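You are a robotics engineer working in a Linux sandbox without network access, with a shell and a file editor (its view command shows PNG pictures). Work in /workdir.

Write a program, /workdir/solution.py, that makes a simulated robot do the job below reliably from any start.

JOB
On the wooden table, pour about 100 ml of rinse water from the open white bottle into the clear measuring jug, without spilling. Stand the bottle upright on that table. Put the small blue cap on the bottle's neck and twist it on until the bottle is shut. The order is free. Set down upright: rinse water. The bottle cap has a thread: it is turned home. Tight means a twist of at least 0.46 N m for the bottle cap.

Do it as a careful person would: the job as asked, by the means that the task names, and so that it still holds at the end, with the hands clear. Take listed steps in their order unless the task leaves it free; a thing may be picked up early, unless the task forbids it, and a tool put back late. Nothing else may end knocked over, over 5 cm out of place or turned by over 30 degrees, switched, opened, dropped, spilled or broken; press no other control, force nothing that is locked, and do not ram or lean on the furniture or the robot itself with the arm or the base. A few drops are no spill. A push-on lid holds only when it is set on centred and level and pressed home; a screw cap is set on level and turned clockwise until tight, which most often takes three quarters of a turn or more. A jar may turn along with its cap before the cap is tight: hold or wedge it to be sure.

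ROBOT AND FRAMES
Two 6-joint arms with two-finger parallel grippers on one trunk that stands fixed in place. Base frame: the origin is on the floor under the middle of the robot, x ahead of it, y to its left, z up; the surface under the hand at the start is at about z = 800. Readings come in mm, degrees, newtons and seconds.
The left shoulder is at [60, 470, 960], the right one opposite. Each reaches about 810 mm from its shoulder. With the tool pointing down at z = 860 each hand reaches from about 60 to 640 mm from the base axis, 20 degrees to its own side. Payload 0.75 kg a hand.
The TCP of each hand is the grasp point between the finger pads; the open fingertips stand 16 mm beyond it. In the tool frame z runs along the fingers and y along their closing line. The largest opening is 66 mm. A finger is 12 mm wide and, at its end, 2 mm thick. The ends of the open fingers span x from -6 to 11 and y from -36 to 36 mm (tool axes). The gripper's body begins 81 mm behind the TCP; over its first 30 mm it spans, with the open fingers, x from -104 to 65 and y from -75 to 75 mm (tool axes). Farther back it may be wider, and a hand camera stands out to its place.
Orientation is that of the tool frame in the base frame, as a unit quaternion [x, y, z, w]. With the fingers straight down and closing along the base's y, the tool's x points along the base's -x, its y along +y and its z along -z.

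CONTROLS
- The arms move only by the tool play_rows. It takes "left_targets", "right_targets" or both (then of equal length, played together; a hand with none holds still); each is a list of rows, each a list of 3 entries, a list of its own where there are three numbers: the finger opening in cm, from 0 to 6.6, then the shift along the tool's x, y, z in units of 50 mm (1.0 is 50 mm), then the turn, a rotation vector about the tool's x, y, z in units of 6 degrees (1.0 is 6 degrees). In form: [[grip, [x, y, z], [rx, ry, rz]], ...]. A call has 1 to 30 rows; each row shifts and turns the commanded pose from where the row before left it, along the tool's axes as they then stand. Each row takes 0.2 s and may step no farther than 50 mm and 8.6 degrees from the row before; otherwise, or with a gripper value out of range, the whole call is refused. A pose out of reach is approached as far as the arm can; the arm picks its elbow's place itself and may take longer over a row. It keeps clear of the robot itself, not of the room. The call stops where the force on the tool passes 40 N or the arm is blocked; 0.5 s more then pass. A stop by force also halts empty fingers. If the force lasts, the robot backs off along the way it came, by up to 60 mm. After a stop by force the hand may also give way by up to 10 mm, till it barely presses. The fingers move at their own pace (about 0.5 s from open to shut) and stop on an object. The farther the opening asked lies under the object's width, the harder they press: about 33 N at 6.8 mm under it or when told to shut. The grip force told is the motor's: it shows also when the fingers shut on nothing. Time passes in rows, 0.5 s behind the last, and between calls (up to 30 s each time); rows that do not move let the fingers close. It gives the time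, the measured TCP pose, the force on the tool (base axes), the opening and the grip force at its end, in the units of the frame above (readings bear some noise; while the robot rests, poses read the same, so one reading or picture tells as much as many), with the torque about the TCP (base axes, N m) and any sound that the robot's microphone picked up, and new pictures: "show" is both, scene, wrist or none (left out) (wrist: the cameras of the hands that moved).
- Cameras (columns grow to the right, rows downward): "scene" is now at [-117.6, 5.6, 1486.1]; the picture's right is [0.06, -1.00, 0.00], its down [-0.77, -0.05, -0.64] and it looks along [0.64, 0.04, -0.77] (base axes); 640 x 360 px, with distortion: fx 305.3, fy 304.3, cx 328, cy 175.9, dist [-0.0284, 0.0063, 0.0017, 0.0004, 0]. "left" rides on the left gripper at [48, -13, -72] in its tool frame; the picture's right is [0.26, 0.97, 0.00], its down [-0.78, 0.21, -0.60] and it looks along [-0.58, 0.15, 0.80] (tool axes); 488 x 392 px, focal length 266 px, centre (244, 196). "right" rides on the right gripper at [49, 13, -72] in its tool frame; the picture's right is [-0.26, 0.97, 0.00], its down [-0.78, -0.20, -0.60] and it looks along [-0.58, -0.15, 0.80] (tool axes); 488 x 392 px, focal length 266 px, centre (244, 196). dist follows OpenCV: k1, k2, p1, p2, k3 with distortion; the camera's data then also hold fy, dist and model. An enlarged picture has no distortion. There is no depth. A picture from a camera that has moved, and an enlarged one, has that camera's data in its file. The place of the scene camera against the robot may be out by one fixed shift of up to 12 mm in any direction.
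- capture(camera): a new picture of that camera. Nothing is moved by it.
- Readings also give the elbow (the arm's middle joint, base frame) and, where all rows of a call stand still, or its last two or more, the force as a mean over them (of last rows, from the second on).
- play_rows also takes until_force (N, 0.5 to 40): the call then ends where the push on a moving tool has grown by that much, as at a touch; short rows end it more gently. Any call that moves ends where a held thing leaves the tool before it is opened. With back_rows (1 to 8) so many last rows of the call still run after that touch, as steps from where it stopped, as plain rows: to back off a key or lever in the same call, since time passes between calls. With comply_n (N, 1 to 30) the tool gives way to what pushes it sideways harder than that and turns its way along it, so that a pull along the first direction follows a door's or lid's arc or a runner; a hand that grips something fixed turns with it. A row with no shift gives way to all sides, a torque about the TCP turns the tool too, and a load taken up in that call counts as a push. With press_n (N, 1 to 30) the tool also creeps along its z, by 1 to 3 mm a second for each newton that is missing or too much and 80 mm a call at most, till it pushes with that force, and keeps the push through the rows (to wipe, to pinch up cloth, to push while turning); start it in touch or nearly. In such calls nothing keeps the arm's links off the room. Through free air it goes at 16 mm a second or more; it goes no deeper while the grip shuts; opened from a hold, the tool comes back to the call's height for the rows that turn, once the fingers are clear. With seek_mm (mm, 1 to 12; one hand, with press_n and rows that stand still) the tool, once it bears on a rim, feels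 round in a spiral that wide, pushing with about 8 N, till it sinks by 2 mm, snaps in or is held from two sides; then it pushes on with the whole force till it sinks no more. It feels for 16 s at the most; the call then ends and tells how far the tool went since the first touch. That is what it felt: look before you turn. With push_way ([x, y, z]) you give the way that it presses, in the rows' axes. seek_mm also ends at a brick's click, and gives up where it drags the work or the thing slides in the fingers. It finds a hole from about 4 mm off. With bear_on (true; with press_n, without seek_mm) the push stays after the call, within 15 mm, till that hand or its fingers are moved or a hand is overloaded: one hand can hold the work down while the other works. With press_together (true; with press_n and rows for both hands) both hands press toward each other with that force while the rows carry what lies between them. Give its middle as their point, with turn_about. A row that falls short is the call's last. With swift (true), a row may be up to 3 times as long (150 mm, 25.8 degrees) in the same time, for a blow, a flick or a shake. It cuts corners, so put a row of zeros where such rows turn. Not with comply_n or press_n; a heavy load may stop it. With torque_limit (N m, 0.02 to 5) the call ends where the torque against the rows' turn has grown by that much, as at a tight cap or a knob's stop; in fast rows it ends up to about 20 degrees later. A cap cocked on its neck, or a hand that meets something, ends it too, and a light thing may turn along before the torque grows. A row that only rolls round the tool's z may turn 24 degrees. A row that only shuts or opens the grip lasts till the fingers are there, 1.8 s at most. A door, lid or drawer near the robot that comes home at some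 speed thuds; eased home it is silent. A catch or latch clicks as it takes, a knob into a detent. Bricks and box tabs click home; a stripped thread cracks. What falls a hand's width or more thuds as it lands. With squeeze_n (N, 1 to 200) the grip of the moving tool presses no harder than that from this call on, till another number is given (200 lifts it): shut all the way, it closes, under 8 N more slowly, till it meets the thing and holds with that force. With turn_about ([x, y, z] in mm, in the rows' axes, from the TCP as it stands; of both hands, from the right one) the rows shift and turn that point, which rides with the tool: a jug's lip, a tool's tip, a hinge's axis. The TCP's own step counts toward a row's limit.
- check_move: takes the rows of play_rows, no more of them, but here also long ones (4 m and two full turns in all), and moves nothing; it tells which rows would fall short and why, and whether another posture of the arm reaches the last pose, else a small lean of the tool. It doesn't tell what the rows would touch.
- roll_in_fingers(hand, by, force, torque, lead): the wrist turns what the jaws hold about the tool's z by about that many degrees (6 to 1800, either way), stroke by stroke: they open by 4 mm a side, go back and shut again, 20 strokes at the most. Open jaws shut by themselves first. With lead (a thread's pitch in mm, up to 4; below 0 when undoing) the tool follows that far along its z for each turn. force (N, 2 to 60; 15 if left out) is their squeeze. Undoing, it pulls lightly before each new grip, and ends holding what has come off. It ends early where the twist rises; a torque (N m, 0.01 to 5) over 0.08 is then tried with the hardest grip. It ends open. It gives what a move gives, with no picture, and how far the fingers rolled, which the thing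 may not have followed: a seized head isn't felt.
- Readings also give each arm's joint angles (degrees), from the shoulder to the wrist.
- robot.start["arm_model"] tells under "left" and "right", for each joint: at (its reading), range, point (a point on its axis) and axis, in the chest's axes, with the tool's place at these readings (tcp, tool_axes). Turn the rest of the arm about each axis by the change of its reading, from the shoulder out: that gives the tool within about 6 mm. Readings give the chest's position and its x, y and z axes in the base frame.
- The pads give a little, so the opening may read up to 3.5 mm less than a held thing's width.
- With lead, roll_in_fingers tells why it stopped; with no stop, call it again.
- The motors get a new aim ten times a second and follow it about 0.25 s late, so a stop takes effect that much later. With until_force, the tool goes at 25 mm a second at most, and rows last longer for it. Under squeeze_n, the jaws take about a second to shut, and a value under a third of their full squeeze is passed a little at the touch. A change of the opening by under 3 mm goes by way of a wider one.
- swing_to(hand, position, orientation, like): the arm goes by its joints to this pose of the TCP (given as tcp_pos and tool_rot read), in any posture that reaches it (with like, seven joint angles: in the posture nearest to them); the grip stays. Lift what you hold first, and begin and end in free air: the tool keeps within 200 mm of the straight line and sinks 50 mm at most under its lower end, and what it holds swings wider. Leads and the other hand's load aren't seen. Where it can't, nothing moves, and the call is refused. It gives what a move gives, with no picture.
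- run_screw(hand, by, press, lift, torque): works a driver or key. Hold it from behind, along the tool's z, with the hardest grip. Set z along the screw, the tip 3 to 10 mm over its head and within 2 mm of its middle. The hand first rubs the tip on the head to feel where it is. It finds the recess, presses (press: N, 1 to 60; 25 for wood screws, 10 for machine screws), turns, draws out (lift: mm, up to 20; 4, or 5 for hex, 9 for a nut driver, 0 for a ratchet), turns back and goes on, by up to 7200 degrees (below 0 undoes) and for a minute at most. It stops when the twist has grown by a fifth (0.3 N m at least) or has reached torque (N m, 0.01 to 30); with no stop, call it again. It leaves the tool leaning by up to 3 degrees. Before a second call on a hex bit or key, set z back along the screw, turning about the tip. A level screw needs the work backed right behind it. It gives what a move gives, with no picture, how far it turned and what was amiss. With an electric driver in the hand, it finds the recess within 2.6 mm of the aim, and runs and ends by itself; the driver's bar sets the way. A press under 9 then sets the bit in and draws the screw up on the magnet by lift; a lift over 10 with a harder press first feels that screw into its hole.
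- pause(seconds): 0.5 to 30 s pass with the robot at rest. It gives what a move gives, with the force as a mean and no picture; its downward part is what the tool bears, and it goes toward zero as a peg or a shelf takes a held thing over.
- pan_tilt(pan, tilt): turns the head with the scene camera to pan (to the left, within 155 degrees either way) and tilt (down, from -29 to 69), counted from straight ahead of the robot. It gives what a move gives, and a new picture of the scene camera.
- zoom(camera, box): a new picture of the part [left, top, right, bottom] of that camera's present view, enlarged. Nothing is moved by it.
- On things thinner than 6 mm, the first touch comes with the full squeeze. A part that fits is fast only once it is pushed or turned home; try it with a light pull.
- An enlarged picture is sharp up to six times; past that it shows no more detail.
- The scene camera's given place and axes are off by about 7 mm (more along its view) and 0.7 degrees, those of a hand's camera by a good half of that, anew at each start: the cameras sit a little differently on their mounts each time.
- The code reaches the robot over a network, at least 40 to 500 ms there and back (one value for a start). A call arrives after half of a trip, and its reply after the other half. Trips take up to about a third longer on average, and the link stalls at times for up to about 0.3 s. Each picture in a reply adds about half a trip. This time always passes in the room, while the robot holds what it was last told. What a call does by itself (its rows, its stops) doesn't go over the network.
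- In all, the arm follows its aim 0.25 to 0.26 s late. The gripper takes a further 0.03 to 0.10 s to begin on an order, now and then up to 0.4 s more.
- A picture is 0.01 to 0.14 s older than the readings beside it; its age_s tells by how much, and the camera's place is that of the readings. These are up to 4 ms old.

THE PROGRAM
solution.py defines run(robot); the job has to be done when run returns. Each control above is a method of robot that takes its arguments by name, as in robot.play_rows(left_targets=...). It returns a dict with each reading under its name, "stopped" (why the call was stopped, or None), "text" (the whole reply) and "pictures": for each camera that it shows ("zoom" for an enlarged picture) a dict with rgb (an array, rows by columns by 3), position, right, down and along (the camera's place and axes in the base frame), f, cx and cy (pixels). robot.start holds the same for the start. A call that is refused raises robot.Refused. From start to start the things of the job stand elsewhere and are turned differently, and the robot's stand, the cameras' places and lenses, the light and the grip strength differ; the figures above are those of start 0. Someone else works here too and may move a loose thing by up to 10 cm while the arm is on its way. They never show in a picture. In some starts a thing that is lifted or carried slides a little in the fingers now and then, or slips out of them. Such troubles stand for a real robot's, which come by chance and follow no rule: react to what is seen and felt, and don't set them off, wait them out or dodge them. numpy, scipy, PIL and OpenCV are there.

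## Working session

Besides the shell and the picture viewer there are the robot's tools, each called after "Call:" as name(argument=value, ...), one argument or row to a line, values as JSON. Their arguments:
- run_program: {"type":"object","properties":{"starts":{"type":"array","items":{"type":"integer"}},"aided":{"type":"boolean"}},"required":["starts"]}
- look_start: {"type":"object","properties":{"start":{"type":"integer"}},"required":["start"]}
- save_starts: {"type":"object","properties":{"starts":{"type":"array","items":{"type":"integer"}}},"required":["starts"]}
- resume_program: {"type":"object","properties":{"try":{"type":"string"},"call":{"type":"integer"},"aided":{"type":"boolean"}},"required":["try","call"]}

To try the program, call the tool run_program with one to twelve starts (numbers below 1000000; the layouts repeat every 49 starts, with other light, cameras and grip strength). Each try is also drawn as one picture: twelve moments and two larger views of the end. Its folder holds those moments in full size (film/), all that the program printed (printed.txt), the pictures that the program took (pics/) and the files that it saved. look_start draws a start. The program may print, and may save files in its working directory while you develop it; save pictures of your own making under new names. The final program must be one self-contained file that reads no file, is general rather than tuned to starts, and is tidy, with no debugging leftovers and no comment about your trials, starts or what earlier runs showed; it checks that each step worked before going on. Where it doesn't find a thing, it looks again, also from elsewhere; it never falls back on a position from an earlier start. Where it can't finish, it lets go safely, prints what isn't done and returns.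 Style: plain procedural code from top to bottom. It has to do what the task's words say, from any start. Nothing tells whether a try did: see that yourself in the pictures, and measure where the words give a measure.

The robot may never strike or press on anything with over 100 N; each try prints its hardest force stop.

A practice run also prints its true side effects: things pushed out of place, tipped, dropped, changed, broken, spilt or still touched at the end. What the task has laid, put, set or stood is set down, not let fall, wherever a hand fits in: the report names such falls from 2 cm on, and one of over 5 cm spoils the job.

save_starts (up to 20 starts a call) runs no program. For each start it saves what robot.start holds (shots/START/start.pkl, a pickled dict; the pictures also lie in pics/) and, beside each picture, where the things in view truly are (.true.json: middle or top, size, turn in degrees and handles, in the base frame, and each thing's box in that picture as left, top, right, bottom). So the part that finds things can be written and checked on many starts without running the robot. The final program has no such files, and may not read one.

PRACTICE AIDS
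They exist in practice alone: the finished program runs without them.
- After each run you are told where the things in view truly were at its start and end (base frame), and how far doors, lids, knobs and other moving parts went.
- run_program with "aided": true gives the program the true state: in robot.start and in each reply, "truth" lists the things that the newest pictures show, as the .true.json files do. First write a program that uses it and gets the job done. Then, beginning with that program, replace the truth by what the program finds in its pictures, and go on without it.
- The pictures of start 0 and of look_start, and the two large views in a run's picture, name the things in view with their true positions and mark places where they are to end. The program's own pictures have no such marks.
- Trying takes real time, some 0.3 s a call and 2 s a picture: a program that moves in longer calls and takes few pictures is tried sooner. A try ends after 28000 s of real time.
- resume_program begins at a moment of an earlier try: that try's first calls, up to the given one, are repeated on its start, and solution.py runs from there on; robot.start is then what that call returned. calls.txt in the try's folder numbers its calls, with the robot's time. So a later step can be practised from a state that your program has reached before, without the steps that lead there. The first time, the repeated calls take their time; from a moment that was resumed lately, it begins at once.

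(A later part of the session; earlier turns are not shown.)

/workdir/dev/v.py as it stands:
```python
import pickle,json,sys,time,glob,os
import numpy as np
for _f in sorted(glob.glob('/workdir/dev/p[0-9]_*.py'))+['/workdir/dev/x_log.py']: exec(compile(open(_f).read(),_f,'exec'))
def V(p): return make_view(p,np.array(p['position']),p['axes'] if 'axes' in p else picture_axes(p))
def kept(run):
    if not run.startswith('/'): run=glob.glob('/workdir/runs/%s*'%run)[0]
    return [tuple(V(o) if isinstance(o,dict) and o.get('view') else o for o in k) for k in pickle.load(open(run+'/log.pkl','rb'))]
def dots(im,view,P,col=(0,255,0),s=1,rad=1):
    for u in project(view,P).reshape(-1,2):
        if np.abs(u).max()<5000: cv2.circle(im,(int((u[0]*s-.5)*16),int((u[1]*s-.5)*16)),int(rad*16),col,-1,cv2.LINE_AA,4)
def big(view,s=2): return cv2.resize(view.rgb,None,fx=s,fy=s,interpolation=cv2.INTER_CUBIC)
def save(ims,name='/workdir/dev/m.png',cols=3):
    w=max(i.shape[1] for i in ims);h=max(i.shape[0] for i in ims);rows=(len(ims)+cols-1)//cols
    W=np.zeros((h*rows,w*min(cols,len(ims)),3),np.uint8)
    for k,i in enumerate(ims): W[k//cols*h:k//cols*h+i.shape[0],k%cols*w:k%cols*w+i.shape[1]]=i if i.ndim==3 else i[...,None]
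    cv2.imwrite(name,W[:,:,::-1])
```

```bash
cd /workdir; cat dev/p4_room.py dev/p5_calib.py dev/p6_find.py
```

```text
# ---------------------------------------------------------------- room to move

# Balls (x, y, z, radius) that wrap the gripper, in the tool frame; a finger's y counts from its pad.
FINGER_BALLS = np.array([[2, 1, 9, 8], [2, 5, -12, 11], [0, 11, -38, 17], [0, 17, -64, 24]], float)
HAND_BALLS = np.array([[0, -49, -102, 31], [0, 0, -102, 31], [0, 49, -102, 31], [42, 0, -88, 28],
                       [-45, 0, -105, 30], [-76, 0, -110, 35], [0, 0, -150, 42], [0, 0, -200, 45]], float)
CARRIED_BOTTLE = circles([(36, -188), (36, -150), (36, -110), (36, -64), (16, -24), (16, 0)], 10)
# Upright cylinders (radius, height) that wrap each thing, the jug whichever way its handle points.
WRAPS = {"jug": [(99, 134), (82, 145)], "bottle": [(37, 140), (20, 196)], "cap": [(20, 25)]}
ROOF = [(800, 0, 620, TABLE + BOTTLE_HEIGHT + 12)]
PARKED = np.array([0.0, -12, 80, 0, 100, 0])
WIDE_OPEN = 66.0


def other(hand):
    return HANDS[hand == "left"]


def distance(a, b):
    return np.linalg.norm(a[:2] - b[:2])


def arm_balls(hand, q, width=WIDE_OPEN):
    tcp, axes, elbow, wrist = chain(hand, q)
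    finger = FINGER_BALLS + [0, width / 2, 0, 0]
    tool = np.vstack([finger, finger * [1, -1, 1, 1], HAND_BALLS])
    links = [np.r_[wrist + (elbow - wrist) * t, 42] for t in (0.2, 0.4, 0.6, 0.8, 1)]
    links += [np.r_[elbow + (SHOULDER[hand] - elbow) * t, 52] for t in (0.25, 0.5, 0.75)]
    return np.vstack([np.c_[tcp + tool[:, :3] @ axes.T, tool[:, 3]], links])


def other_balls(job, hand):
    return arm_balls(other(hand), joints(job, other(hand)))


def carried_balls(hand, q, load):
    """Points on a held bottle; `load` is its mouth and its axes in the tool frame."""
    tcp, axes = forward(hand, q)
    return np.c_[tcp + (load[0] + CARRIED_BOTTLE @ load[1].T) @ axes.T, np.ones(len(CARRIED_BOTTLE))]


def posts_but(places, left_out):
    """Upright cylinders (x, y, radius, top) round all things but one."""
    return [(*place[:2], radius, TABLE + height)
            for thing, place in places.items() if thing != left_out for radius, height in WRAPS[thing]]


def gap_to_posts(balls, posts):
    gap = np.inf
    for x, y, radius, top in posts:
        beside, above = np.hypot(balls[:, 0] - x, balls[:, 1] - y) - radius, balls[:, 2] - top
        outside = np.hypot(np.maximum(beside, 0), np.maximum(above, 0)) + np.minimum(np.maximum(beside, above), 0)
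        gap = min(gap, (outside - balls[:, 3]).min())
    return gap


def gap_between(balls, others):
    return (np.linalg.norm(balls[:, None, :3] - others[None, :, :3], axis=2) - balls[:, 3:] - others[:, 3]).min()


def coarse_path(hand, poses):
    return line_path(hand, posture(hand, *poses[0]), poses[1:], 70, 18)


def ease(job, hand, poses, posts, load=None, beside=None):
    """How easy a move through poses is: 0 at a tight gap, a joint limit, full stretch or a straight wrist, 1 at best.

    `beside` wraps the other arm, which counts as parked if it is left out.
    """
    path = coarse_path(hand, poses)
    if path is None or path[0] is None:
        return -1.0
    path = np.array(path)
    read = path - job.arms[hand].offsets
    scores = [1.0, (min((read - JOINT_RANGE[:, 0]).min(), (JOINT_RANGE[:, 1] - read).min()) - 5) / 20,
              (path[:, 4].min() - 14) / 25, (path[:, 2].min() - 30) / 25]
    if min(scores) > 0:
        balls = np.vstack([arm_balls(hand, q, WIDE_OPEN if load is None else 32) for q in path])
        beside = arm_balls(other(hand), PARKED) if beside is None else beside
        scores += [(gap_to_posts(balls, posts) - 8) / 12, (gap_between(balls, beside) - 15) / 30,
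                   (600 - np.abs(balls[:, 1]) - balls[:, 3]).min() / 20]
        if load is not None:
            scores.append((gap_to_posts(np.vstack([carried_balls(hand, q, load) for q in path]), posts) - 2) / 6)
    return min(scores)


def on_table(job, place, margin):
    return cv2.pointPolygonTest(job.table[:, :2].astype(np.float32), (float(place[0]), float(place[1])), True) > margin


def glide(job, hand, poses, mm=25.0, degrees=6.0, **options):
    """Move in straight lines through tool poses, by so many mm and degrees a row."""
    path = line_path(hand, joints(job, hand), poses, mm, degrees)
    if path is None:
        raise GiveUp(f"the {hand} arm could not reach where it had to go")
    follow(job, hand, path, **options)


def travel(job, hand, goal):
    """Swing by the joints to a posture, staying above everything that stands on the table."""
    start, lifted = joints(job, hand), np.array([0, -18.0, 0, 0, 0, 0])
    routes = [[], [(start + goal) / 2 + lifted], [start + lifted, goal + lifted], [PARKED],
              [start + lifted, PARKED, goal + lifted]]
    paths = []
    for route in routes:
        path = [start]
        for q in route + [goal]:
            path += joint_path(hand, path[-1], q)[1:]
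        balls = np.vstack([arm_balls(hand, q) for q in path[2:-2] + [goal]])
        room = min(gap_to_posts(balls, ROOF), gap_between(balls, other_balls(job, hand)) - 20)
        paths.append((min(room, 10) - len(route), path))
        if room > 10:
            break
    log('  travel', hand, goal.round(), [round(p[0]) for p in paths])
    follow(job, hand, max(paths, key=lambda pair: pair[0])[1])


def park(job, hands=HANDS):
    for hand in hands:
        if np.abs(joints(job, hand) - PARKED).max() > 10:
            travel(job, hand, PARKED)


# ---------------------------------------------------------------- mapping the table and calibrating on its grain

# All joints but the last, which is turned so that the camera faces the table.
SURVEY_POSTURES = [[17, 18, 45, 0, 100], [16, 28, 42, 65, 78], [15, -19, 116, 89, 42], [40, -15, 105, 0, 85],
                   [65, -28, 118, -85, 36], [66, 28, 38, -76, 84], [62, 16, 46, 4, 96]]
SCENE_SPREAD = [0.5, 0.5, 0.5, 7, 7, 7]
ARM_SPREAD = [3.0] * 6 + [0.3] * 3 + [4.0] * 3


def wood_in(image, likely):
    """Where an overhead image has the colour that most of its `likely` part has."""
    green = image[..., 1]
    hue = np.diff(np.log(image + 3), axis=2)
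    likely = likely & (green > 0.6 * np.percentile(green[likely], 90))
    return np.all(np.abs(hue - np.median(hue[likely], 0)) < [0.12, 0.2], 2) & (green > 0.45 * np.median(green[likely]))


def grain_of(image, wood):
    shade, weight = np.log(image[..., 1] + 5), wood.astype(np.float32)
    fine, broad = (cv2.GaussianBlur(shade * weight, (0, 0), size) / (cv2.GaussianBlur(weight, (0, 0), size) + 1e-4)
                   for size in (1, 7))
    return np.clip((fine - broad) * weight, -0.12, 0.12)


def table_tiles(job):
    """Enlarged pictures of the scene camera that cover the table."""
    lens = lens_of(job, "scene")
    pixels = np.clip(project(lens, job.table), 0, lens.size)
    low, extent = pixels.min(0), np.ptp(pixels, axis=0)
    size = lens.size / 3
    counts = np.ceil(extent / size / 0.94).astype(int)
    for step in np.ndindex(*counts):
        corner = np.clip(low + (extent - size) * step / np.maximum(counts - 1, 1), 0, lens.size - size)
        yield look_box(job, "scene", np.r_[corner, corner + size])


def map_table(job):
    """Find the table's outline with the scene camera. Returns the grain of its wood, and where that is seen."""
    job.now = job.robot.pan_tilt(pan=3, tilt=47)
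    picture = job.now["pictures"]["scene"]
    job.scene_pose = np.array(picture["position"], float), picture_axes(picture)
    view = make_view(picture, *job.scene_pose)
    image, seen = overhead(view, view.soft)
    ahead = np.all(np.abs(MAP[..., :2] - [650, 100]) < 250, 2)
    wood = cv2.morphologyEx((wood_in(image, ahead) & seen).astype(np.uint8), cv2.MORPH_OPEN, np.ones((11, 11)))
    contours = cv2.findContours(wood, cv2.RETR_EXTERNAL, cv2.CHAIN_APPROX_SIMPLE)[0]
    if not contours:
        raise GiveUp("the table was not found")
    hull = cv2.convexHull(max(contours, key=cv2.contourArea))
    job.table = MAP[hull[:, 0, 1], hull[:, 0, 0]]
    for view in table_tiles(job):
        tile, seen = overhead(view, view.soft)
        image[seen] = tile[seen]
    wood = wood_in(image, ahead) & (cv2.fillConvexPoly(np.zeros_like(wood), hull, 1) > 0)
    return grain_of(image, wood), wood


def peak_shift(before, peak, after):
    return (before - after) / (2 * min(before + after - 2 * peak, -1e-9))


def match_grain(table_grain, grain, wood, search):
    """Pairs of map points at which patches of a view's grain appear and at which they belong."""
    half, pairs = 22, []
    for i in range(half, wood.shape[0] - half, 18):
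        for j in range(half, wood.shape[1] - half, 18):
            if wood[i - half:i + half, j - half:j + half].mean() > 0.93:
                top, left = max(0, i - half - search), max(0, j - half - search)
                fit = cv2.matchTemplate(table_grain[top:i + half + search, left:j + half + search],
                                        grain[i - half:i + half, j - half:j + half], cv2.TM_CCOEFF_NORMED)
                a, b = np.unravel_index(fit.argmax(), fit.shape)
                if fit[a, b] > 0.45 and 0 < a < fit.shape[0] - 1 and 0 < b < fit.shape[1] - 1:
                    shift = [peak_shift(*fit[a - 1:a + 2, b]), peak_shift(*fit[a, b - 1:b + 2]), 0]
                    pairs.append((MAP[i, j], MAP[top + a + half, left + b + half] + MAP_CELL * np.array(shift)))
    return np.array(pairs).reshape(-1, 2, 3)


def register(view, table_grain, table_wood):
    """Points of the table's map and the pixels at which a hand camera's view shows them, or None."""
    def moved(x):
        return placed(view, view.position + x[3:], view.axes @ turn(x[:3]))

    for search, tolerance in ((60, 6), (20, 3), (6, 1.5), (4, 1)):
        image, seen = overhead(view, view.soft)
        seen &= np.sum((MAP - view.position) ** 2, 2) < 9 * view.focal[0] * (view.position[2] - TABLE)
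        if np.sum(seen & table_wood) < 5000:
            return None
        wood = seen & wood_in(image, seen & table_wood)
        pairs = match_grain(table_grain, grain_of(image, wood), wood, search)
        if len(pairs) < 8:
            return None
        pixels, points = project(view, pairs[:, 0]), pairs[:, 1]
        agree = cv2.findHomography(points[:, :2], pixels, cv2.RANSAC, tolerance)[1][:, 0] > 0
        pixels, points = pixels[agree], points[agree]
        view = moved(least_squares(lambda x: np.r_[(project(moved(x), points) - pixels).ravel(), x[:3] / 20, x[3:] / 100],
                                   np.zeros(6), x_scale=[1, 1, 1, 8, 8, 8]).x)
    if len(points) < 25:
        return None
    some = np.linspace(0, len(points) - 1, 25).astype(int)
    return points[some], pixels[some]


def on_true_table(job, points):
    """Where points of the map, which was drawn before the scene camera was calibrated, truly are."""
    position, axes = camera_pose(job, "scene")
    return along_rays(position, (points - job.scene_pose[0]) @ job.scene_pose[1] @ axes.T, TABLE)


def fit_calibration(job, mounts, sightings, start, rounds):
    """Fit the joints' offsets and the cameras' mounts to what was seen. Returns the fit and its miss in pixels."""
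    spread = np.r_[SCENE_SPREAD, ARM_SPREAD, ARM_SPREAD]

    def misses(x):
        values = x * spread
        job.scene_error = values[:6]
        for hand, part in zip(HANDS, values[6:].reshape(2, 12)):
            arm = job.arms[hand]
            arm.offsets, arm.eye_axes, arm.eye = part[:6], turn(part[6:9]) @ mounts[hand][1], mounts[hand][0] + part[9:]
        found = [x]
        for hand, q, tcp, points, pixels in sightings:
            arm = job.arms[hand]
            tcp, axes = true_pose(hand, q, tcp, arm.offsets)
            lens = placed(job.lenses[hand], tcp + axes @ arm.eye, axes @ arm.eye_axes)
            found.append((project(lens, on_true_table(job, points)) - pixels).ravel())
        return np.concatenate(found)

    x = least_squares(misses, start, loss="soft_l1", f_scale=2, max_nfev=rounds).x
    return x, np.median(np.abs(misses(x)[len(x):]))


def near_table(job):
    """The middle of the table's near half."""
    return np.r_[job.table[:, 0].min() + 380, (job.table[:, 1].min() + job.table[:, 1].max()) / 2, TABLE]


def survey_posture(job, hand, first_joints, target):
    """The given joint angles, with the hand turned so that it stays high and its camera faces a point."""
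    def merit(q):
        tcp, axes = forward(hand, q)
        aimed = unit(target - tcp - axes @ job.arms[hand].eye) @ axes @ job.arms[hand].eye_axes[:, 2]
        return aimed + min(gap_to_posts(arm_balls(hand, q), ROOF) - 65, 0) / 50

    return max((np.r_[first_joints, roll] for roll in np.arange(-155.0, 156, 10)), key=merit)


def calibrate(job):
    """Find the errors of the joints' readings and of the cameras' places from views of the table's grain."""
    table_grain, table_wood = map_table(job)
    mounts = {hand: (job.arms[hand].eye, job.arms[hand].eye_axes) for hand in HANDS}
    sightings, fit = [], np.zeros(30)
    for hand in HANDS:
        views = []
        for first_joints in SURVEY_POSTURES:
            travel(job, hand, survey_posture(job, hand, first_joints, near_table(job)))
            play(job, hand, [], rest=2)
            views.append(look(job, hand))
            match = register(views[-1], table_grain, table_wood)
            if match is not None:
                sightings.append((hand, read_joints(job.now, hand), read_pose(job.now, hand)[0], *match))
                if len(views) in (1, 3):
                    fit, miss = fit_calibration(job, mounts, sightings, fit, 4)
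        travel(job, hand, PARKED)
        if sum(sighting[0] == hand for sighting in sightings) < 3:
            raise GiveUp(f"the {hand} arm could not be calibrated")
    fit, miss = fit_calibration(job, mounts, sightings, fit, 15)
    log('calibrated', round(miss, 2), job.scene_error.round(2), *[job.arms[hand].offsets.round(2) for hand in HANDS])
    if miss > 1.5:
        raise GiveUp("the arms could not be calibrated")
    job.table = on_true_table(job, job.table)


# ---------------------------------------------------------------- finding the things

# The height and the radius of the ball that a close look at each thing takes in.
CLOSE_LOOKS = {"bottle": (135, 75), "jug": (5, 65), "cap": (8, 40)}


def confirm(job, camera, thing, place):
    """Take a close look for a thing at a place, and note where exactly it stands if it is there."""
    height, radius = CLOSE_LOOKS[thing]
    lens = lens_of(job, camera)
    if not in_picture(lens, project(lens, place + Z * height), 15):
        return False
    view = look_at(job, camera, place + Z * height, radius)
    share, found = fit_thing(view, thing, place, bool(job.shots))
    keep('confirm', thing, camera, view, place, found, share)
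    log('  confirm', thing, camera, round(share, 2), found.round(1))
    if share >= GOOD_FIT:
        job.places[thing] = found
    return share >= GOOD_FIT


def search(job, camera, thing, view):
    guesses = jug_guesses(view) if thing == "jug" else blue_guesses(view, thing)
    guesses = [place for place in guesses if on_table(job, place, 5)][:6]
    fits = sorted((fit_thing(view, thing, place, bool(job.shots)) for place in guesses), key=lambda fit: -fit[0])
    return any(confirm(job, camera, thing, place) for share, place in fits if share > 0.4)


def lookouts(job, hand, target):
    """High postures in which a hand's camera faces a point, clear of the other arm."""
    postures = [survey_posture(job, hand, first_joints, target) for first_joints in SURVEY_POSTURES]
    return [q for q in postures if gap_between(arm_balls(hand, q), other_balls(job, hand)) > 50]


def find(job, thing, free=HANDS):
    """Look for a thing where it last stood, then all over the table, then from elsewhere with the free hands."""
    last = job.places.get(thing)
    if last is not None and any(confirm(job, camera, thing, last) for camera in ("scene", *HANDS)):
        return
    if any(search(job, "scene", thing, view) for view in table_tiles(job)):
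        return
    for hand in free:
        found = False
        for q in lookouts(job, hand, near_table(job) if last is None else last):
            travel(job, hand, q)
            found = search(job, hand, thing, look(job, hand))
            if found:
                break
        park(job, [hand])
        if found:
            return
    raise GiveUp(f"the {thing} was not found standing on the table")


def unmoved(job, thing, free):
    before = job.places[thing]
    find(job, thing, free)
    return distance(job.places[thing], before) < 12


def sight(job, hand, thing, guess, depth_spread):
    """The bottle's mouth or the cap's open side, as a hand's camera shows it near a guess; None if it is not there."""
    edges_of, middle = {"bottle": (ring_edges, -12), "cap": (cap_edges, 8)}[thing]
    view = look_at(job, hand, guess + Z * middle, 42)
    pose, share = fit_outline([view], edges_of, [*guess, 0, 0], [20, 20, depth_spread, 0.1, 0.1], (9, 4, 1.5, 0.7))
    log('  sight', thing, hand, round(share, 2), pose[:3].round(1), (pose[:3] - guess).round(1))
    keep('sight', thing, hand, view, guess, pose, share)
    return pose[:3] if share > 0.5 and np.linalg.norm(pose[:3] - guess) < 15 else None


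def clear_view(lens, jug, balls):
    """How well a camera sees the water in the jug past balls: 0 where they begin to hide it, 1 at best."""
    ray, rays = jug - lens.position, balls[:, :3] - lens.position
    reach, reaches = np.linalg.norm(ray), np.linalg.norm(rays, axis=1)
    apart = np.arccos(np.clip(unit(rays) @ unit(ray), -1, 1)) - np.arcsin(np.minimum(balls[:, 3] / reaches, 1))
    pixels_per_mm = 6 * lens.focal[0] / reach * distance(jug, lens.position) / reach
    return min((apart.min() * reach - 45) / 40, pixels_per_mm / 1.3, 2 * in_picture(lens, project(lens, jug), 45) - 1)


def post_watcher(job, hand, poses):
    """Choose the camera that is to watch the jug while a hand pours through poses, and bring it into place."""
    jug, free, load = job.places["jug"], other(hand), job.arms[hand].load
    swept = np.vstack([arm_balls(hand, q, 32) for q in coarse_path(hand, poses)])
    waiting = posture(hand, *poses[2])
    hiding = np.vstack([arm_balls(hand, waiting, 32), carried_balls(hand, waiting, load)])
    options = [(clear_view(lens_of(job, "scene"), jug, np.vstack([hiding, arm_balls(free, PARKED)])), "scene", PARKED)]
    for q in lookouts(job, free, jug):
        balls, (tcp, axes), arm = arm_balls(free, q), forward(free, q), job.arms[free]
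        lens = placed(job.lenses[free], tcp + axes @ arm.eye, axes @ arm.eye_axes)
        score = clear_view(lens, jug, np.vstack([hiding, balls[:2 * len(FINGER_BALLS)]]))
        options.append((min(score, (gap_between(balls, swept) - 30) / 20), free, q))
    log('watchers', [round(option[0], 2) for option in options])
    _, camera, q = max(options, key=lambda option: option[0])
    travel(job, free, q)
    return camera
```

```bash
cd /workdir; cat dev/p7_plan.py dev/p8_pour.py
```

```text
# ---------------------------------------------------------------- planning grips, carries and the pour

# Heights of the TCP over the table.
NECK_GRIP, SHOULDER_GRIP, CAP_GRIP, OVER_NECK = 171.0, 145.0, 19.5, 250.0
CARRY_LIFT = 30.0
# The pour: how far the mouth is from the jug's axis, how high over the table, and the tilt.
POUR_WAY = ((160, BOTTLE_HEIGHT + CARRY_LIFT, 0), (115, 240, 45), (32, 236, 68), (24, 232, 76), (24, 232, 88))


def side_approach(place, yaw, pitch, height=NECK_GRIP):
    """Tool poses that come down on a standing bottle: high over it, just over it and round it."""
    axes = from_side(yaw, pitch)
    return [(place + Z * 325 - toward(yaw) * 40, axes), (place + Z * 216, axes), (place + Z * height, axes)]


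def top_approach(hand, place, yaw, lean):
    """Tool poses that come down on the cap, the tool leaning away from the arm's shoulder."""
    outward = toward(heading(place - SHOULDER[hand]))
    axes = turn(np.cross(outward, Z) * lean) @ from_above(yaw)
    return [(place + Z * OVER_NECK - outward * 50, axes), (place + Z * 65, axes), (place + Z * (CAP_GRIP + lean / 15), axes)]


def upright_load(pitch):
    axes = from_side(0, pitch).T
    return axes @ Z * (BOTTLE_HEIGHT - NECK_GRIP), axes


def carry_pose(place, yaw, pitch):
    return place + Z * (NECK_GRIP + CARRY_LIFT), from_side(yaw, pitch)


def pour_pose(jug, yaw, sense, load, back, height, tilt):
    """The tool pose that holds the bottle tilted sideways, toward the jug."""
    way = toward(yaw + 90 * sense)
    axes = turn(np.cross(Z, way) * tilt) @ turn(Z * yaw) @ load[1].T
    return jug + Z * height - way * back - axes @ load[0], axes


def yaws_for(hand, place):
    return heading(place - SHOULDER[hand]) + np.arange(-90, 91, 10)


def side_grips(job, hand, place, height=NECK_GRIP, pitches=(0, 15, 30)):
    """(ease, yaw, pitch) of the side grips that a hand can take of the bottle at a place, the easiest first."""
    posts = posts_but(job.places, "bottle")
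    grips = [(ease(job, hand, side_approach(place, yaw, pitch, height), posts) - pitch / 150, yaw, pitch)
             for pitch in pitches for yaw in yaws_for(hand, place)]
    return sorted((grip for grip in grips if grip[0] > 0), reverse=True)


def is_free(job, thing, place):
    """Whether a thing can be set down at a place."""
    return on_table(job, place, 65) and all(distance(place, taken) > WRAPS[thing][0][0] + WRAPS[name][0][0] + 20
                                            for name, taken in job.places.items() if name != thing)


def free_places(job, thing, near):
    grid = (np.array([x, y, TABLE]) for x in range(260, 640, 40) for y in range(-200, 400, 40))
    return sorted((place for place in grid if is_free(job, thing, place)), key=lambda place: distance(place, near))


def pours(job, hand):
    """(ease, yaw, pitch, starting place, sense) of the ways in which a hand can pour."""
    jug, posts, found = job.places["jug"], posts_but(job.places, "bottle"), []
    for pitch in (0, 15):
        load = upright_load(pitch)
        for yaw in yaws_for(hand, jug):
            for sense in (1, -1):
                place = jug - toward(yaw + 90 * sense) * POUR_WAY[0][0]
                score = ease(job, hand, side_approach(place, yaw, pitch), posts) if is_free(job, "bottle", place) else 0
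                if score > 0:
                    poses = [pour_pose(jug, yaw, sense, load, *step) for step in POUR_WAY]
                    found.append((min(score, ease(job, hand, poses, posts, load)) - pitch / 75, yaw, pitch, place, sense))
    return [way for way in found if way[0] > 0]


def best_carry(job, hand, grips, place, ends):
    """(ease, hand, grip, end) of the easiest carry from a grip at a place to an end (ease, yaw, pitch, place, ...)."""
    pairs = [(min(grip[0], end[0]) * (1 - abs(grip[1] - end[1]) / 600), grip, end)
             for grip in grips for end in ends if grip[2] == end[2]]
    best, posts = (0.0, hand, None, None), posts_but(job.places, "bottle")
    for bound, grip, end in sorted(pairs, key=lambda pair: -pair[0])[:120]:
        if bound <= best[0]:
            break
        poses = [carry_pose(place, *grip[1:]), carry_pose(end[3], *end[1:3])]
        score = min(bound, ease(job, hand, poses, posts, upright_load(grip[2])))
        if score > best[0]:
            best = (score, hand, grip, end)
    return best


def easiest(plans):
    return max(plans, key=lambda plan: plan[0])


def plan_move(job, grips, merit):
    """The easiest carry, from the hands' given grips, to a free place that has merit for what comes next."""
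    start, best = job.places["bottle"], (0.0, None, None, None)
    for place in free_places(job, "bottle", start):
        ends = {hand: side_grips(job, hand, place, pitches={grip[2] for grip in grips[hand]}) for hand in grips}
        bound = max((end[0] for hand in grips for end in ends[hand]), default=0)
        value = merit(place) if bound > best[0] else 0
        for hand in grips:
            rated = [(min(end[0], value), *end[1:], place) for end in ends[hand]]
            best = easiest([best, best_carry(job, hand, grips[hand], start, rated)])
        if best[0] > 0.7:
            break
    return best


def cap_grips(job, hand, places, lean, beside=None):
    """(ease, yaw) of the grips that a hand can take of the cap from above, the easiest first."""
    yaws = heading(places["cap"] - SHOULDER[hand]) + (np.arange(-135, 136, 45) if lean == 0 else np.zeros(1))
    posts = posts_but(places, "cap")
    return sorted(((ease(job, hand, top_approach(hand, places["cap"], yaw, lean), posts, beside=beside), yaw)
                   for yaw in yaws), reverse=True)


def plan_capping(job, capper, place):
    """(ease, the holder's grip, the capper's grip) for capping the bottle at a place."""
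    holder, places = other(capper), {**job.places, "bottle": place}
    axes = from_above(heading(place - SHOULDER[capper]))
    reach = ease(job, capper, [(place + Z * OVER_NECK, axes), (place + Z * BOTTLE_HEIGHT, axes)], [])
    holds = side_grips(job, holder, place, SHOULDER_GRIP, [0]) if reach > 0 else []
    if not holds:
        return 0.0, None, None
    holding = posture(holder, *side_approach(place, *holds[0][1:], SHOULDER_GRIP)[-1])
    grip = cap_grips(job, capper, places, 0, arm_balls(holder, holding))[0]
    return min(2 * reach, holds[0][0], 4 * grip[0]), holds[0], grip


# ---------------------------------------------------------------- handling the bottle

def rise_clear(job, hand):
    """Open the hand, and lift it above everything on the table."""
    job.arms[hand].load = None
    set_grip(job, hand, WIDE_OPEN)
    tcp, axes = tool_pose(job, hand)
    upright = axes[2, 2] < -0.88
    back = toward(heading(tcp - SHOULDER[hand])) * 50 if upright else toward(heading(axes[:, 2])) * 40
    first, last = (45, OVER_NECK) if upright else (max(TABLE + 216 - tcp[2], 0), 325)
    glide(job, hand, [(tcp + Z * first, axes)], mm=12, free=False)
    glide(job, hand, [(np.r_[tcp[:2], max(TABLE + last, tcp[2] + first)] - back, axes)])


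def close_on_bottle(job, hand, yaw, pitch, height):
    """Come down on the bottle, watching it, and grip it at a height. False if things are not as planned."""
    def mouth_near(guess, depth_spread):
        return sight(job, hand, "bottle", guess, depth_spread)

    travel(job, hand, posture(hand, *side_approach(job.places["bottle"], yaw, pitch)[0]))
    if not unmoved(job, "jug", [other(hand)]):
        return False
    mouth = mouth_near(job.places["bottle"] + Z * BOTTLE_HEIGHT, 0.5)
    if mouth is None:
        return False
    axes = from_side(yaw, pitch)
    for level, within in ((216, 3.0), (NECK_GRIP, 1.5)):
        goal = mouth + Z * (level - BOTTLE_HEIGHT)
        glide(job, hand, [(goal, axes)], mm=15)
        settle(job, hand, goal, axes, within)
        mouth = mouth_near(mouth, 2.0)
        if mouth is None:
            rise_clear(job, hand)
            return False
    job.places["bottle"] = np.r_[mouth[:2], TABLE]
    for level in np.linspace(NECK_GRIP, height, 3)[1:] if height < NECK_GRIP else [height]:
        settle(job, hand, mouth + Z * (level - BOTTLE_HEIGHT), axes, 1.2)
    set_grip(job, hand, 0)
    log('gripped', hand, opening(job, hand), job.now[hand + '_grasp_force'], job.now['clock'])
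    narrowest, widest = (28.5, 32.5) if height == NECK_GRIP else (48, 64)
    if not narrowest < opening(job, hand) < widest:
        rise_clear(job, hand)
        return False
    return True


def slide_in_fingers(job, hand, pitch):
    """Note where the bottle now sits in the hand. Returns how far it has slid down; None if it is gone."""
    arm = job.arms[hand]
    mouth, axes = arm.load
    tcp, tool_axes = tool_pose(job, hand)
    view = look_at(job, hand, tcp + tool_axes @ (mouth - axes[:, 2] * 18), 42)
    view = placed(view, axes.T @ (arm.eye - mouth), axes.T @ arm.eye_axes)
    pose, share = fit_outline([view], held_ring_edges, np.zeros(5), [0.7, 1.5, 10, 0.5, 0.5], (12, 4, 1.5, 0.7))
    keep('held', hand, view, pose, share)
    if opening(job, hand) < 20:
        return None
    if share > 0.4:
        arm.load = mouth + axes @ pose[:3], axes
    slide = (upright_load(pitch)[0] - arm.load[0]) @ axes[:, 2]
    log('  in hand', hand, round(share, 2), pose.round(1), 'slide', round(slide, 1), 'opening', opening(job, hand), job.now['clock'])
    return slide


def held_at(job, hand, place, yaw, lift):
    """The tool pose that holds the bottle upright, so far above a place on the table."""
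    mouth, axes = job.arms[hand].load
    tool_axes = turn(Z * yaw) @ axes.T
    return place + Z * (BOTTLE_HEIGHT + lift) - tool_axes @ mouth, tool_axes


def set_down(job, hand, place, yaw):
    """Lower the bottle until the table bears it, and let go."""
    glide(job, hand, [held_at(job, hand, place, yaw, 10)], mm=8)
    settle(job, hand, *held_at(job, hand, place, yaw, 8), 3.0, tries=3)
    for depth in (6, 11, 16, 21):
        glide(job, hand, [held_at(job, hand, place, yaw, -depth)], mm=4, free=False)
        above = tool_pose(job, hand)[0][2] - held_at(job, hand, place, yaw, 0)[0][2]
        log('  down', depth, round(above, 1))
        if above + depth > 8 and above < 5:
            break
    job.places["bottle"] = place
    rise_clear(job, hand)


def carry(job, hand, grip, end):
    """Pick the bottle up by its neck and carry it low over the table. False if it is not held at the end."""
    _, yaw, pitch = grip
    if not close_on_bottle(job, hand, yaw, pitch, NECK_GRIP):
        return False
    start, job.arms[hand].load = job.places["bottle"], upright_load(pitch)
    if not unmoved(job, "jug", [other(hand)]):
        rise_clear(job, hand)
        return False
    slide_in_fingers(job, hand, pitch)
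    for _ in range(3):
        glide(job, hand, [held_at(job, hand, start, yaw, CARRY_LIFT)], mm=8)
        log('  lift', (tool_pose(job, hand)[0] - held_at(job, hand, start, yaw, 0)[0]).round(1))
        if tool_pose(job, hand)[0][2] > held_at(job, hand, start, yaw, CARRY_LIFT - 7)[0][2]:
            break
    return carry_on(job, hand, grip, end)


def carry_on(job, hand, grip, end):
    """Carry the held bottle in stages to an end of a plan. False if it has slipped and is no longer held."""
    start, (_, yaw, pitch) = job.places["bottle"], grip
    stages = int(distance(start, end[3]) / 130) + 1
    for stage in range(stages + 1):
        place, now_yaw = start + (end[3] - start) * stage / stages, yaw + (end[1] - yaw) * stage / stages
        if stage:
            glide(job, hand, [held_at(job, hand, place, now_yaw, CARRY_LIFT)], mm=18, degrees=5)
        job.places["bottle"] = place
        slide = slide_in_fingers(job, hand, pitch)
        if slide is None:
            rise_clear(job, hand)
            return False
        if slide > 8 and is_free(job, "bottle", place):
            set_down(job, hand, place, now_yaw)
            return False
    return True


def move_bottle(job, merit):
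    """Stand the bottle at a place that has more merit than where it is."""
    grips = {hand: side_grips(job, hand, job.places["bottle"]) for hand in HANDS}
    score, hand, grip, end = plan_move(job, {hand: grips[hand] for hand in HANDS if grips[hand]}, merit)
    log('move', score, hand, grip, end)
    if score <= 0:
        raise GiveUp("no hand can bring the bottle to where it is needed")
    if carry(job, hand, grip, end):
        set_down(job, hand, end[3], end[1])


# ---------------------------------------------------------------- pouring

WANTED_ML = 100.0
FIRST_TILT, SHOT_SECONDS = 79.5, 3.0
# A shot yields so much more for each further degree of tilt; the water that stays lies a degree lower for each so much.
SHOT_ML_PER_DEGREE, HELD_ML_PER_DEGREE = 12.0, 19.0


def read_jug(job, camera):
    """Millilitres in the jug once the water is still; None if the camera does not find the jug where it stood."""
    readings = []
    for _ in range(6):
        job.now = job.robot.pause(seconds=1.5)
        jug = job.places["jug"]
        view = look_at(job, camera, jug + Z * 10, 65)
        share, place = fit_thing(view, "jug", jug, True)
        ml, contrast = water_in(view, place)
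        log('  level', camera, round(share, 2), place.round(1), round(ml, 1), round(contrast, 3), job.now['clock'])
        keep('level', camera, view, jug, place, share, ml)
        if share >= GOOD_FIT and contrast > 0.02:
            readings.append(ml)
        if len(readings) > 1 and abs(readings[-1] - readings[-2]) < 3:
            break
    return np.mean(readings[-2:]) if readings else None


def next_tilt(shots):
    """The tilt for the next shot, from the earlier ones' (tilt, ml in the jug afterward)."""
    if not shots:
        return FIRST_TILT
    (tilt, ml), before = shots[-1], shots[-2][1] if len(shots) > 1 else 0.0
    last = max(ml - before, 0.0)
    return min(tilt + last / HELD_ML_PER_DEGREE + (min(WANTED_ML - ml, 50) - last) / SHOT_ML_PER_DEGREE, POUR_WAY[-1][2])


def enough_poured(job):
    return bool(job.shots) and job.shots[-1][1] is not None and job.shots[-1][1] > 0.92 * WANTED_ML


def pour_shots(job, hand, end, watcher, tolerated_slide):
    """Tilt the held bottle in short shots until the jug holds enough, or until the grip or the jug has shifted."""
    _, yaw, pitch, _, sense = end
    jug, arm = job.places["jug"], job.arms[hand]

    def pose(back, height, tilt):
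        return pour_pose(jug, yaw, sense, arm.load, back, height, tilt)

    glide(job, hand, [pose(*POUR_WAY[1]), pose(*POUR_WAY[2])], mm=15, degrees=4)
    while len(job.shots) < 8:
        settle(job, hand, *pose(*POUR_WAY[2]), 2.5, tries=3)
        if job.shots and job.shots[-1][1] is None:
            job.shots[-1][1] = read_jug(job, watcher)
            log('SHOT', job.shots)
            if job.shots[-1][1] is None or enough_poured(job):
                break
        slide = slide_in_fingers(job, hand, pitch)
        if slide is None or slide > tolerated_slide or not unmoved(job, "jug", []):
            break
        job.shots.append([next_tilt(job.shots), None])
        glide(job, hand, [pose(*POUR_WAY[-1][:2], job.shots[-1][0])], mm=4, degrees=2)
        log('  tilted', round(job.shots[-1][0], 2), np.degrees(np.arccos((tool_pose(job, hand)[1] @ arm.load[1])[2, 2])).round(2), job.now['clock'])
        job.now = job.robot.pause(seconds=SHOT_SECONDS)
        keep('stream', look_at(job, watcher, jug + Z * 140, 130), look_at(job, hand, tool_pose(job, hand)[0], 70))
        glide(job, hand, [pose(*POUR_WAY[2])], mm=8, degrees=4)
    glide(job, hand, [pose(*POUR_WAY[1]), pose(*POUR_WAY[0])], mm=15, degrees=5)


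def pour_water(job):
    """Pour the water and stand the bottle down again, if possible where it can be capped."""
    for attempt in range(12):
        park(job)
        for thing in ("bottle", "jug"):
            find(job, thing)
        ways = {hand: pours(job, hand) for hand in HANDS}

        def plan_from(place):
            return easiest(best_carry(job, hand, side_grips(job, hand, place) if ways[hand] else [], place, ways[hand])
                           for hand in HANDS)

        score, hand, grip, end = plan_from(job.places["bottle"])
        log('pour plan', score, hand, grip, end, job.now['clock'])
        if score <= 0:
            move_bottle(job, lambda place: plan_from(place)[0])
            continue
        if not carry(job, hand, grip, end):
            continue
        _, yaw, pitch, place, sense = end
        tolerated_slide = 3.0 + attempt / 2
        if slide_in_fingers(job, hand, pitch) < tolerated_slide:
            poses = [pour_pose(job.places["jug"], yaw, sense, job.arms[hand].load, *step) for step in POUR_WAY]
            watcher = post_watcher(job, hand, poses)
            if unmoved(job, "jug", []):
                pour_shots(job, hand, end, watcher, tolerated_slide)
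            park(job, [other(hand)])
        if enough_poured(job):
            return stand_for_capping(job, hand, end)
        if slide_in_fingers(job, hand, pitch) is None:
            rise_clear(job, hand)
        else:
            set_down(job, hand, place, yaw)
    raise GiveUp("the pour could not be completed")
```

```bash
cd /workdir; cat dev/p9_cap.py; cat dev/e15.py; cat dev/t9.py; cat dev/lay.py
```

```text
# ---------------------------------------------------------------- capping

SEATED = 8.0
FIRM_TWIST, LEAST_TWIST = 0.78, 0.6


def capping_merit(job, place):
    return max(plan_capping(job, capper, place)[0] for capper in HANDS)


def stand_for_capping(job, hand, held):
    """Set the held bottle down, at a place that suits the capping if the hand can reach one."""
    grip = (1.0, *held[1:3])
    score, _, _, end = plan_move(job, {hand: [grip]}, lambda place: capping_merit(job, place))
    log('stand', score, end)
    end = end if score > 0 else held
    if carry_on(job, hand, grip, end):
        set_down(job, hand, end[3], end[1])


def cap_in_fingers(job, hand):
    """Note where the cap sits in the hand. Returns its pose (open side and lean); None if it is gone."""
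    arm = job.arms[hand]
    tcp, axes = tool_pose(job, hand)
    guess = tcp + axes @ arm.load
    view = look_at(job, hand, guess, 36)
    lean = np.degrees([axes[1, 2], -axes[0, 2]])
    pose, share = max((fit_outline([view], held_cap_edges, np.r_[guess, lean + axes[:2, 1] * pivot], [5, 5, 5, 8, 8],
                                   (5, 2, 0.7, 0.5)) for pivot in (0, -7, 7)), key=lambda fit: fit[1])
    log('  cap in hand', round(share, 2), (axes.T @ (pose[:3] - tcp)).round(1), 'lean', pose[3:].round(1), 'pivot', (axes[:2, :2].T @ (pose[3:] - lean)).round(1), opening(job, hand))
    keep('cap', hand, view, pose, share)
    if opening(job, hand) < 30 or share < 0.35:
        return None, view
    arm.load = axes.T @ (pose[:3] - tcp)
    return pose, view


def close_on_cap(job, hand, yaw, lean):
    """Come down on the cap, watching it, and grip it. False if it is not where it was, or was missed."""
    over, near, at = top_approach(hand, np.zeros(3) + job.places["cap"], yaw, lean)
    planned, axes = job.places["cap"], over[1]
    travel(job, hand, posture(hand, *over))
    cap = sight(job, hand, "cap", planned, 0.5)
    if cap is None or not unmoved(job, "jug", []):
        return False
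    glide(job, hand, [(near[0] + cap - planned, axes)])
    settle(job, hand, near[0] + cap - planned, axes, 2.5)
    for clearance in (12, 0):
        cap = sight(job, hand, "cap", cap, 2.0)
        if cap is None:
            rise_clear(job, hand)
            return False
        goal = at[0] + cap - planned + Z * clearance
        glide(job, hand, [(goal, axes)], mm=10)
        settle(job, hand, goal, axes, 1.2, tries=5)
    set_grip(job, hand, 0)
    log('cap gripped', opening(job, hand), job.now['clock'])
    if not 34 < opening(job, hand) < 39:
        rise_clear(job, hand)
        return False
    tcp, axes = tool_pose(job, hand)
    job.arms[hand].load, job.places["cap"] = axes.T @ (cap - tcp), np.r_[cap[:2], TABLE]
    return True


def lay_cap(job, hand, place, axes):
    """Lay the held cap on the table."""
    tcp = place - axes @ job.arms[hand].load
    glide(job, hand, [(tcp + Z * 12, axes)], mm=15)
    settle(job, hand, tcp + Z * 8, axes, 2.5, tries=3)
    glide(job, hand, [(tcp - Z * 4, axes)], mm=4, free=False)
    job.places["cap"] = place
    rise_clear(job, hand)


def fetch_cap(job):
    """Bring a cap that cannot be gripped from straight above nearer, with a leaning hand."""
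    start = job.places["cap"]
    score, yaw, lean, hand = max((*cap_grips(job, hand, job.places, lean)[0], lean, hand)
                                 for hand in HANDS for lean in (0, 15, 28))
    axes = top_approach(hand, start, yaw, lean)[0][1]
    for place in free_places(job, "cap", start) if score > 0 else []:
        low_way = [(point + Z * 55, axes) for point in (start, place)]
        if (cap_grips(job, hand, {**job.places, "cap": place}, 0)[0][0] > 0.8
                and ease(job, hand, low_way + top_approach(hand, place, yaw, 0)[:0], posts_but(job.places, "cap")) > 0):
            if close_on_cap(job, hand, yaw, lean):
                glide(job, hand, low_way, mm=15)
                lay_cap(job, hand, place, axes)
            return
    raise GiveUp("the cap is out of reach")


def wound_back(hand, q):
    """A posture with the last joint wound back, so that it has a long way to turn clockwise."""
    return np.r_[q[:5], -150 * SIDE[hand]]


def cap_over_neck(job, hand, mouth):
    """The held cap's pose and the bottle's mouth, both from one picture; None for what is not found."""
    cap, view = cap_in_fingers(job, hand)
    if cap is None:
        return None, None
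    hiding = [cap[:3] + CAP @ leaning(cap[3:]).T]
    pose, share = fit_outline([view], lambda *seen: ring_edges(*seen, hiding), np.r_[mouth, 0, 0], [5, 5, 2, 0.3, 0.3],
                              (6, 2, 0.7, 0.5))
    log('  neck', round(share, 2), pose[:3].round(1), 'cap-neck', (cap[:3] - pose[:3]).round(1))
    return cap, pose[:3] if share > 0.4 else None


def seat_cap(job, hand):
    """Hook the held cap over the neck at a slant, level it and push it down. Returns whether it is seated."""
    arm, mouth = job.arms[hand], job.places["bottle"] + Z * BOTTLE_HEIGHT
    level = from_above(heading(-tool_pose(job, hand)[1][:, 0]))
    slanted, aside = level @ turn(Y * -8), level[:, 0] * 1.5

    def push(goal, axes, fine):
        nudge(job, hand, pose_error(job, hand, goal, axes, arm.load), arm.load, free=False, fine=fine)

    for _ in range(4):
        for height, within in ((12, 2.5), (5, 1.0), (5, 1.0)):
            glide(job, hand, [(mouth + aside + Z * height - slanted @ arm.load, slanted)], mm=10) if height > 5 else None
            settle(job, hand, mouth + aside + Z * height, slanted, within, arm.load)
            cap, mouth = cap_over_neck(job, hand, mouth)
            if mouth is None:
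                return False
        push(mouth + aside - Z * 4, slanted, True)
        push(mouth - aside - Z * 5, slanted, True)
        push(mouth - aside / 2 - Z * 8, level, False)
        push(mouth - Z * 13, level, False)
        cap, _ = cap_in_fingers(job, hand)
        if cap is None:
            return False
        log('seated?', (cap[:3] - mouth).round(1), cap[3:].round(1), job.now['clock'])
        if mouth[2] - cap[2] > SEATED and np.linalg.norm(cap[3:]) < 3.5:
            return True
        glide(job, hand, [(mouth + Z * 10 - level @ arm.load, level)], mm=5, free=False)
    return False


def twist_of(job, hand):
    """The twist with which the hand turns the cap clockwise, in N m."""
    return float(job.now[hand + "_ft_torque"] @ read_pose(job.now, hand)[1][:, 2]) * -1


def roll(job, hand, degrees):
    """Roll the tool about its axis, clockwise as seen from behind, leaving the other joints' aims as they are."""
    aim = posture(hand, *job.arms[hand].aim)
    play(job, hand, [aim + np.r_[np.zeros(5), SIDE[hand] * degrees * t] for t in eased(max(abs(degrees) / 8, 1))], rest=2)


def twist_tight(job, hand):
    """Turn the seated cap clockwise, taking new grips as needed. Returns the twist reached and the angle turned."""
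    turned, twists = 0.0, [0.0]
    while turned < 900 and max(twists) < FIRM_TWIST:
        if SIDE[hand] * read_joints(job.now, hand)[5] > 145:
            set_grip(job, hand, 50)
            roll(job, hand, -240)
            set_grip(job, hand, 0)
        step = 5.0 if twists[-1] > 0.25 else 12.0
        roll(job, hand, step)
        turned += step
        twists.append(twist_of(job, hand))
        log('  twist', turned, round(twists[-1], 2), job.now[other(hand) + '_ft_torque'], opening(job, hand), opening(job, other(hand)), (tool_pose(job, hand)[0]).round(1), round(tool_pose(job, other(hand))[0][2], 1), job.now.get('sound', ''))
        if len(twists) > 8 and min(twists[-8:]) > 0.3 and max(twists[-4:]) < max(twists[-8:-4]) + 0.02:
            break
    return max(twists), turned


def let_go_of_bottle(job, capper):
    for hand in (capper, other(capper)):
        relax(job, hand)
        rise_clear(job, hand)
        park(job, [hand])


def cap_is_on(job):
    """Whether a camera shows the cap level and low on the neck of the standing bottle."""
    find(job, "bottle")
    guess = job.places["bottle"] + Z * (BOTTLE_HEIGHT - 11)
    view = look_at(job, "scene", guess, 40)
    pose, share = fit_outline([view], cap_edges, [*guess, 0, 0], [1, 1, 4, 2, 2], (5, 2, 1))
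    log('final', round(share, 2), (pose[:3] - guess).round(1), pose[3:].round(1))
    keep('final', view, pose)
    return share > 0.5 and abs(pose[2] - guess[2]) < 5


def shut_bottle(job):
    """Hold the bottle with one hand, and with the other put the cap on and twist it tight."""
    for _ in range(10):
        park(job)
        for thing in ("bottle", "jug", "cap"):
            find(job, thing)
        if max(cap_grips(job, hand, {"cap": job.places["cap"]}, 0)[0][0] for hand in HANDS) < 0.15:
            fetch_cap(job)
            continue
        score, hold, grip, capper = easiest((*plan_capping(job, hand, job.places["bottle"]), hand) for hand in HANDS)
        log('cap plan', score, hold, grip, capper, job.now['clock'])
        if score <= 0.05:
            move_bottle(job, lambda place: capping_merit(job, place))
            continue
        holder = other(capper)
        if not close_on_bottle(job, holder, *hold[1:], SHOULDER_GRIP):
            continue
        if not close_on_cap(job, capper, grip[1], 0):
            rise_clear(job, holder)
            continue
        over, near, _ = top_approach(capper, job.places["cap"], grip[1], 0)
        glide(job, capper, [near], mm=10)
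        cap, _ = cap_in_fingers(job, capper)
        glide(job, capper, [over], mm=20)
        above = posture(capper, job.places["bottle"] + Z * OVER_NECK, from_above(0))
        travel(job, capper, wound_back(capper, above))
        if not seat_cap(job, capper):
            raise GiveUp("the cap could not be seated")
        tcp, axes = tool_pose(job, holder)
        glide(job, holder, [(tcp - Z * 15, axes)], mm=5, free=False)
        twist, turned = twist_tight(job, capper)
        cap_in_fingers(job, capper)
        log('twisted', twist, turned)
        let_go_of_bottle(job, capper)
        if twist < LEAST_TWIST or not cap_is_on(job):
            raise GiveUp("the cap is not tight")
        return
    raise GiveUp("the cap could not be put on")


# ---------------------------------------------------------------- the job

def new_job(robot):
    start = robot.start
    return SimpleNamespace(robot=robot, now=start, scene_error=np.zeros(6), places={}, shots=[],
                           arms={hand: new_arm(start, hand) for hand in HANDS},
                           lenses={name: make_view(picture, None, None) for name, picture in start["pictures"].items()})


def run(robot):
    job = new_job(robot)
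    debug_start(job)
    try:
        park(job)
        calibrate(job)
        find(job, "cap")
        pour_water(job)
        shut_bottle(job)
        print(f"Done: about {job.shots[-1][1]:.0f} ml poured, the bottle stands upright and its cap is tight.")
    except GiveUp as reason:
        print("Not done:", reason)
    finally:
        dump()
def run(robot):
    job=start0_job(robot,{'left':0,'right':0}); h='left'
    def rep(r,tag):
        p,R=tool_pose(job,h)
        print(tag,'q7',joints(job,h)[5].round(1),'z',p[2].round(1),'Tz',(R.T@r['left_ft_torque']).round(2)[2],'op',r['right_opening'],'RT',r['right_ft_torque'][2],'Rz',r['right_tcp_pos'][2],r['stopped'],r.get('sound',''))
    for k in range(12):
        r=job.now=robot.play_rows(left_targets=[[0,[0,0,0],[0,0,2/6]]]+[[0,[0,0,0],[0,0,0]]]*2)
        rep(r,k)
        if abs(r['left_ft_torque'][2])>.72: break
    print([(t['name'][-6:],t['centre'],t['yaw'],t['tilt']) for t in robot.capture(camera='left')['truth'] if 'bottle' in t['name']])
    r=job.now=robot.pause(seconds=3); rep(r,'pause')
    for k in range(14):
        r=job.now=robot.play_rows(left_targets=[[0,[0,0,0],[0,0,-1/6]]]+[[0,[0,0,0],[0,0,0]]]*2)
        rep(r,-k)
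    print([(t['name'][-6:],t['centre'],t['yaw'],t['tilt']) for t in robot.capture(camera='left')['truth'] if 'bottle' in t['name']])
from v import *
from lay import truth
import pickle
def mkjob(s):
    T=truth(s); d=pickle.load(open(f'/workdir/shots/{s}/start.pkl','rb')); p=d['pictures']['scene']
    t=np.array(T['ring stand']['top'][:2])
    job=SimpleNamespace(arms={h:SimpleNamespace(offsets=np.zeros(6)) for h in HANDS},scene_pose=(np.array(p['position']),np.eye(3)),scene_error=np.zeros(6),table=(t-[650,440],t+[650,440]))
    job.jug=np.r_[T['measuring jug']['centre'][:2],800.]-12.5*toward(T['measuring jug']['yaw']); job.bottle=np.r_[T['rinse water bottle']['centre'][:2],800.]; job.cap=np.r_[t+[-430,130],800.]
    return job
if __name__=='__main__':
  print(forward('left',PARKED))
  for s in range(49):
    try: job=mkjob(s)
    except KeyError as e: print(s,'missing',e); continue
    t0=time.time(); out=[]
    for h in HANDS:
        G=neck_grips(job,h,job.bottle); P=pours(job,h)
        E=[(sc,yaw,pitch,job.jug-toward(yaw+90*sense)*160-toward(yaw)*10,sense) for sc,yaw,pitch,sense in P]
        b=best_carry(job,h,G,job.bottle,E)
        out.append('%s G%2d %.2f P%2d %.2f best %.2f %s'%(h[0],len(G),G[0][0] if G else 0,len(P),P[0][0] if P else 0,b[0],(int(b[1][1]),int(b[2][1]),int(b[1][2]),b[2][4]) if b[1] else ''))
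    print(s,job.bottle[:2],job.jug[:2].round(),'%-50s'%out[0],out[1],round(time.time()-t0,1),flush=True)
import json,glob,pickle
import numpy as np
def truth(s):
    T={}
    for c in ['scene','left','right']:
        d=json.load(open(f'/workdir/shots/{s}/pics/000_{c}.true.json'))
        for t in d['things']:
            T[t['name']]=t
    return T
if __name__=='__main__':
  for s in range(60):
    T=truth(s); d=pickle.load(open(f'/workdir/shots/{s}/start.pkl','rb'))
    b=T.get('rinse water bottle',{}); j=T.get('measuring jug',{}); c=T.get('bottle cap',{}); t=T.get('ring stand',{})
    print(s,'B',b.get('centre'),b.get('size'),'J',j.get('centre'),j.get('yaw'),j.get('size'),'C',c.get('centre'),'T',t.get('top'),d['head pan, tilt'],[k for k in T if k not in('rinse water bottle','measuring jug','bottle cap','ring stand')])
```

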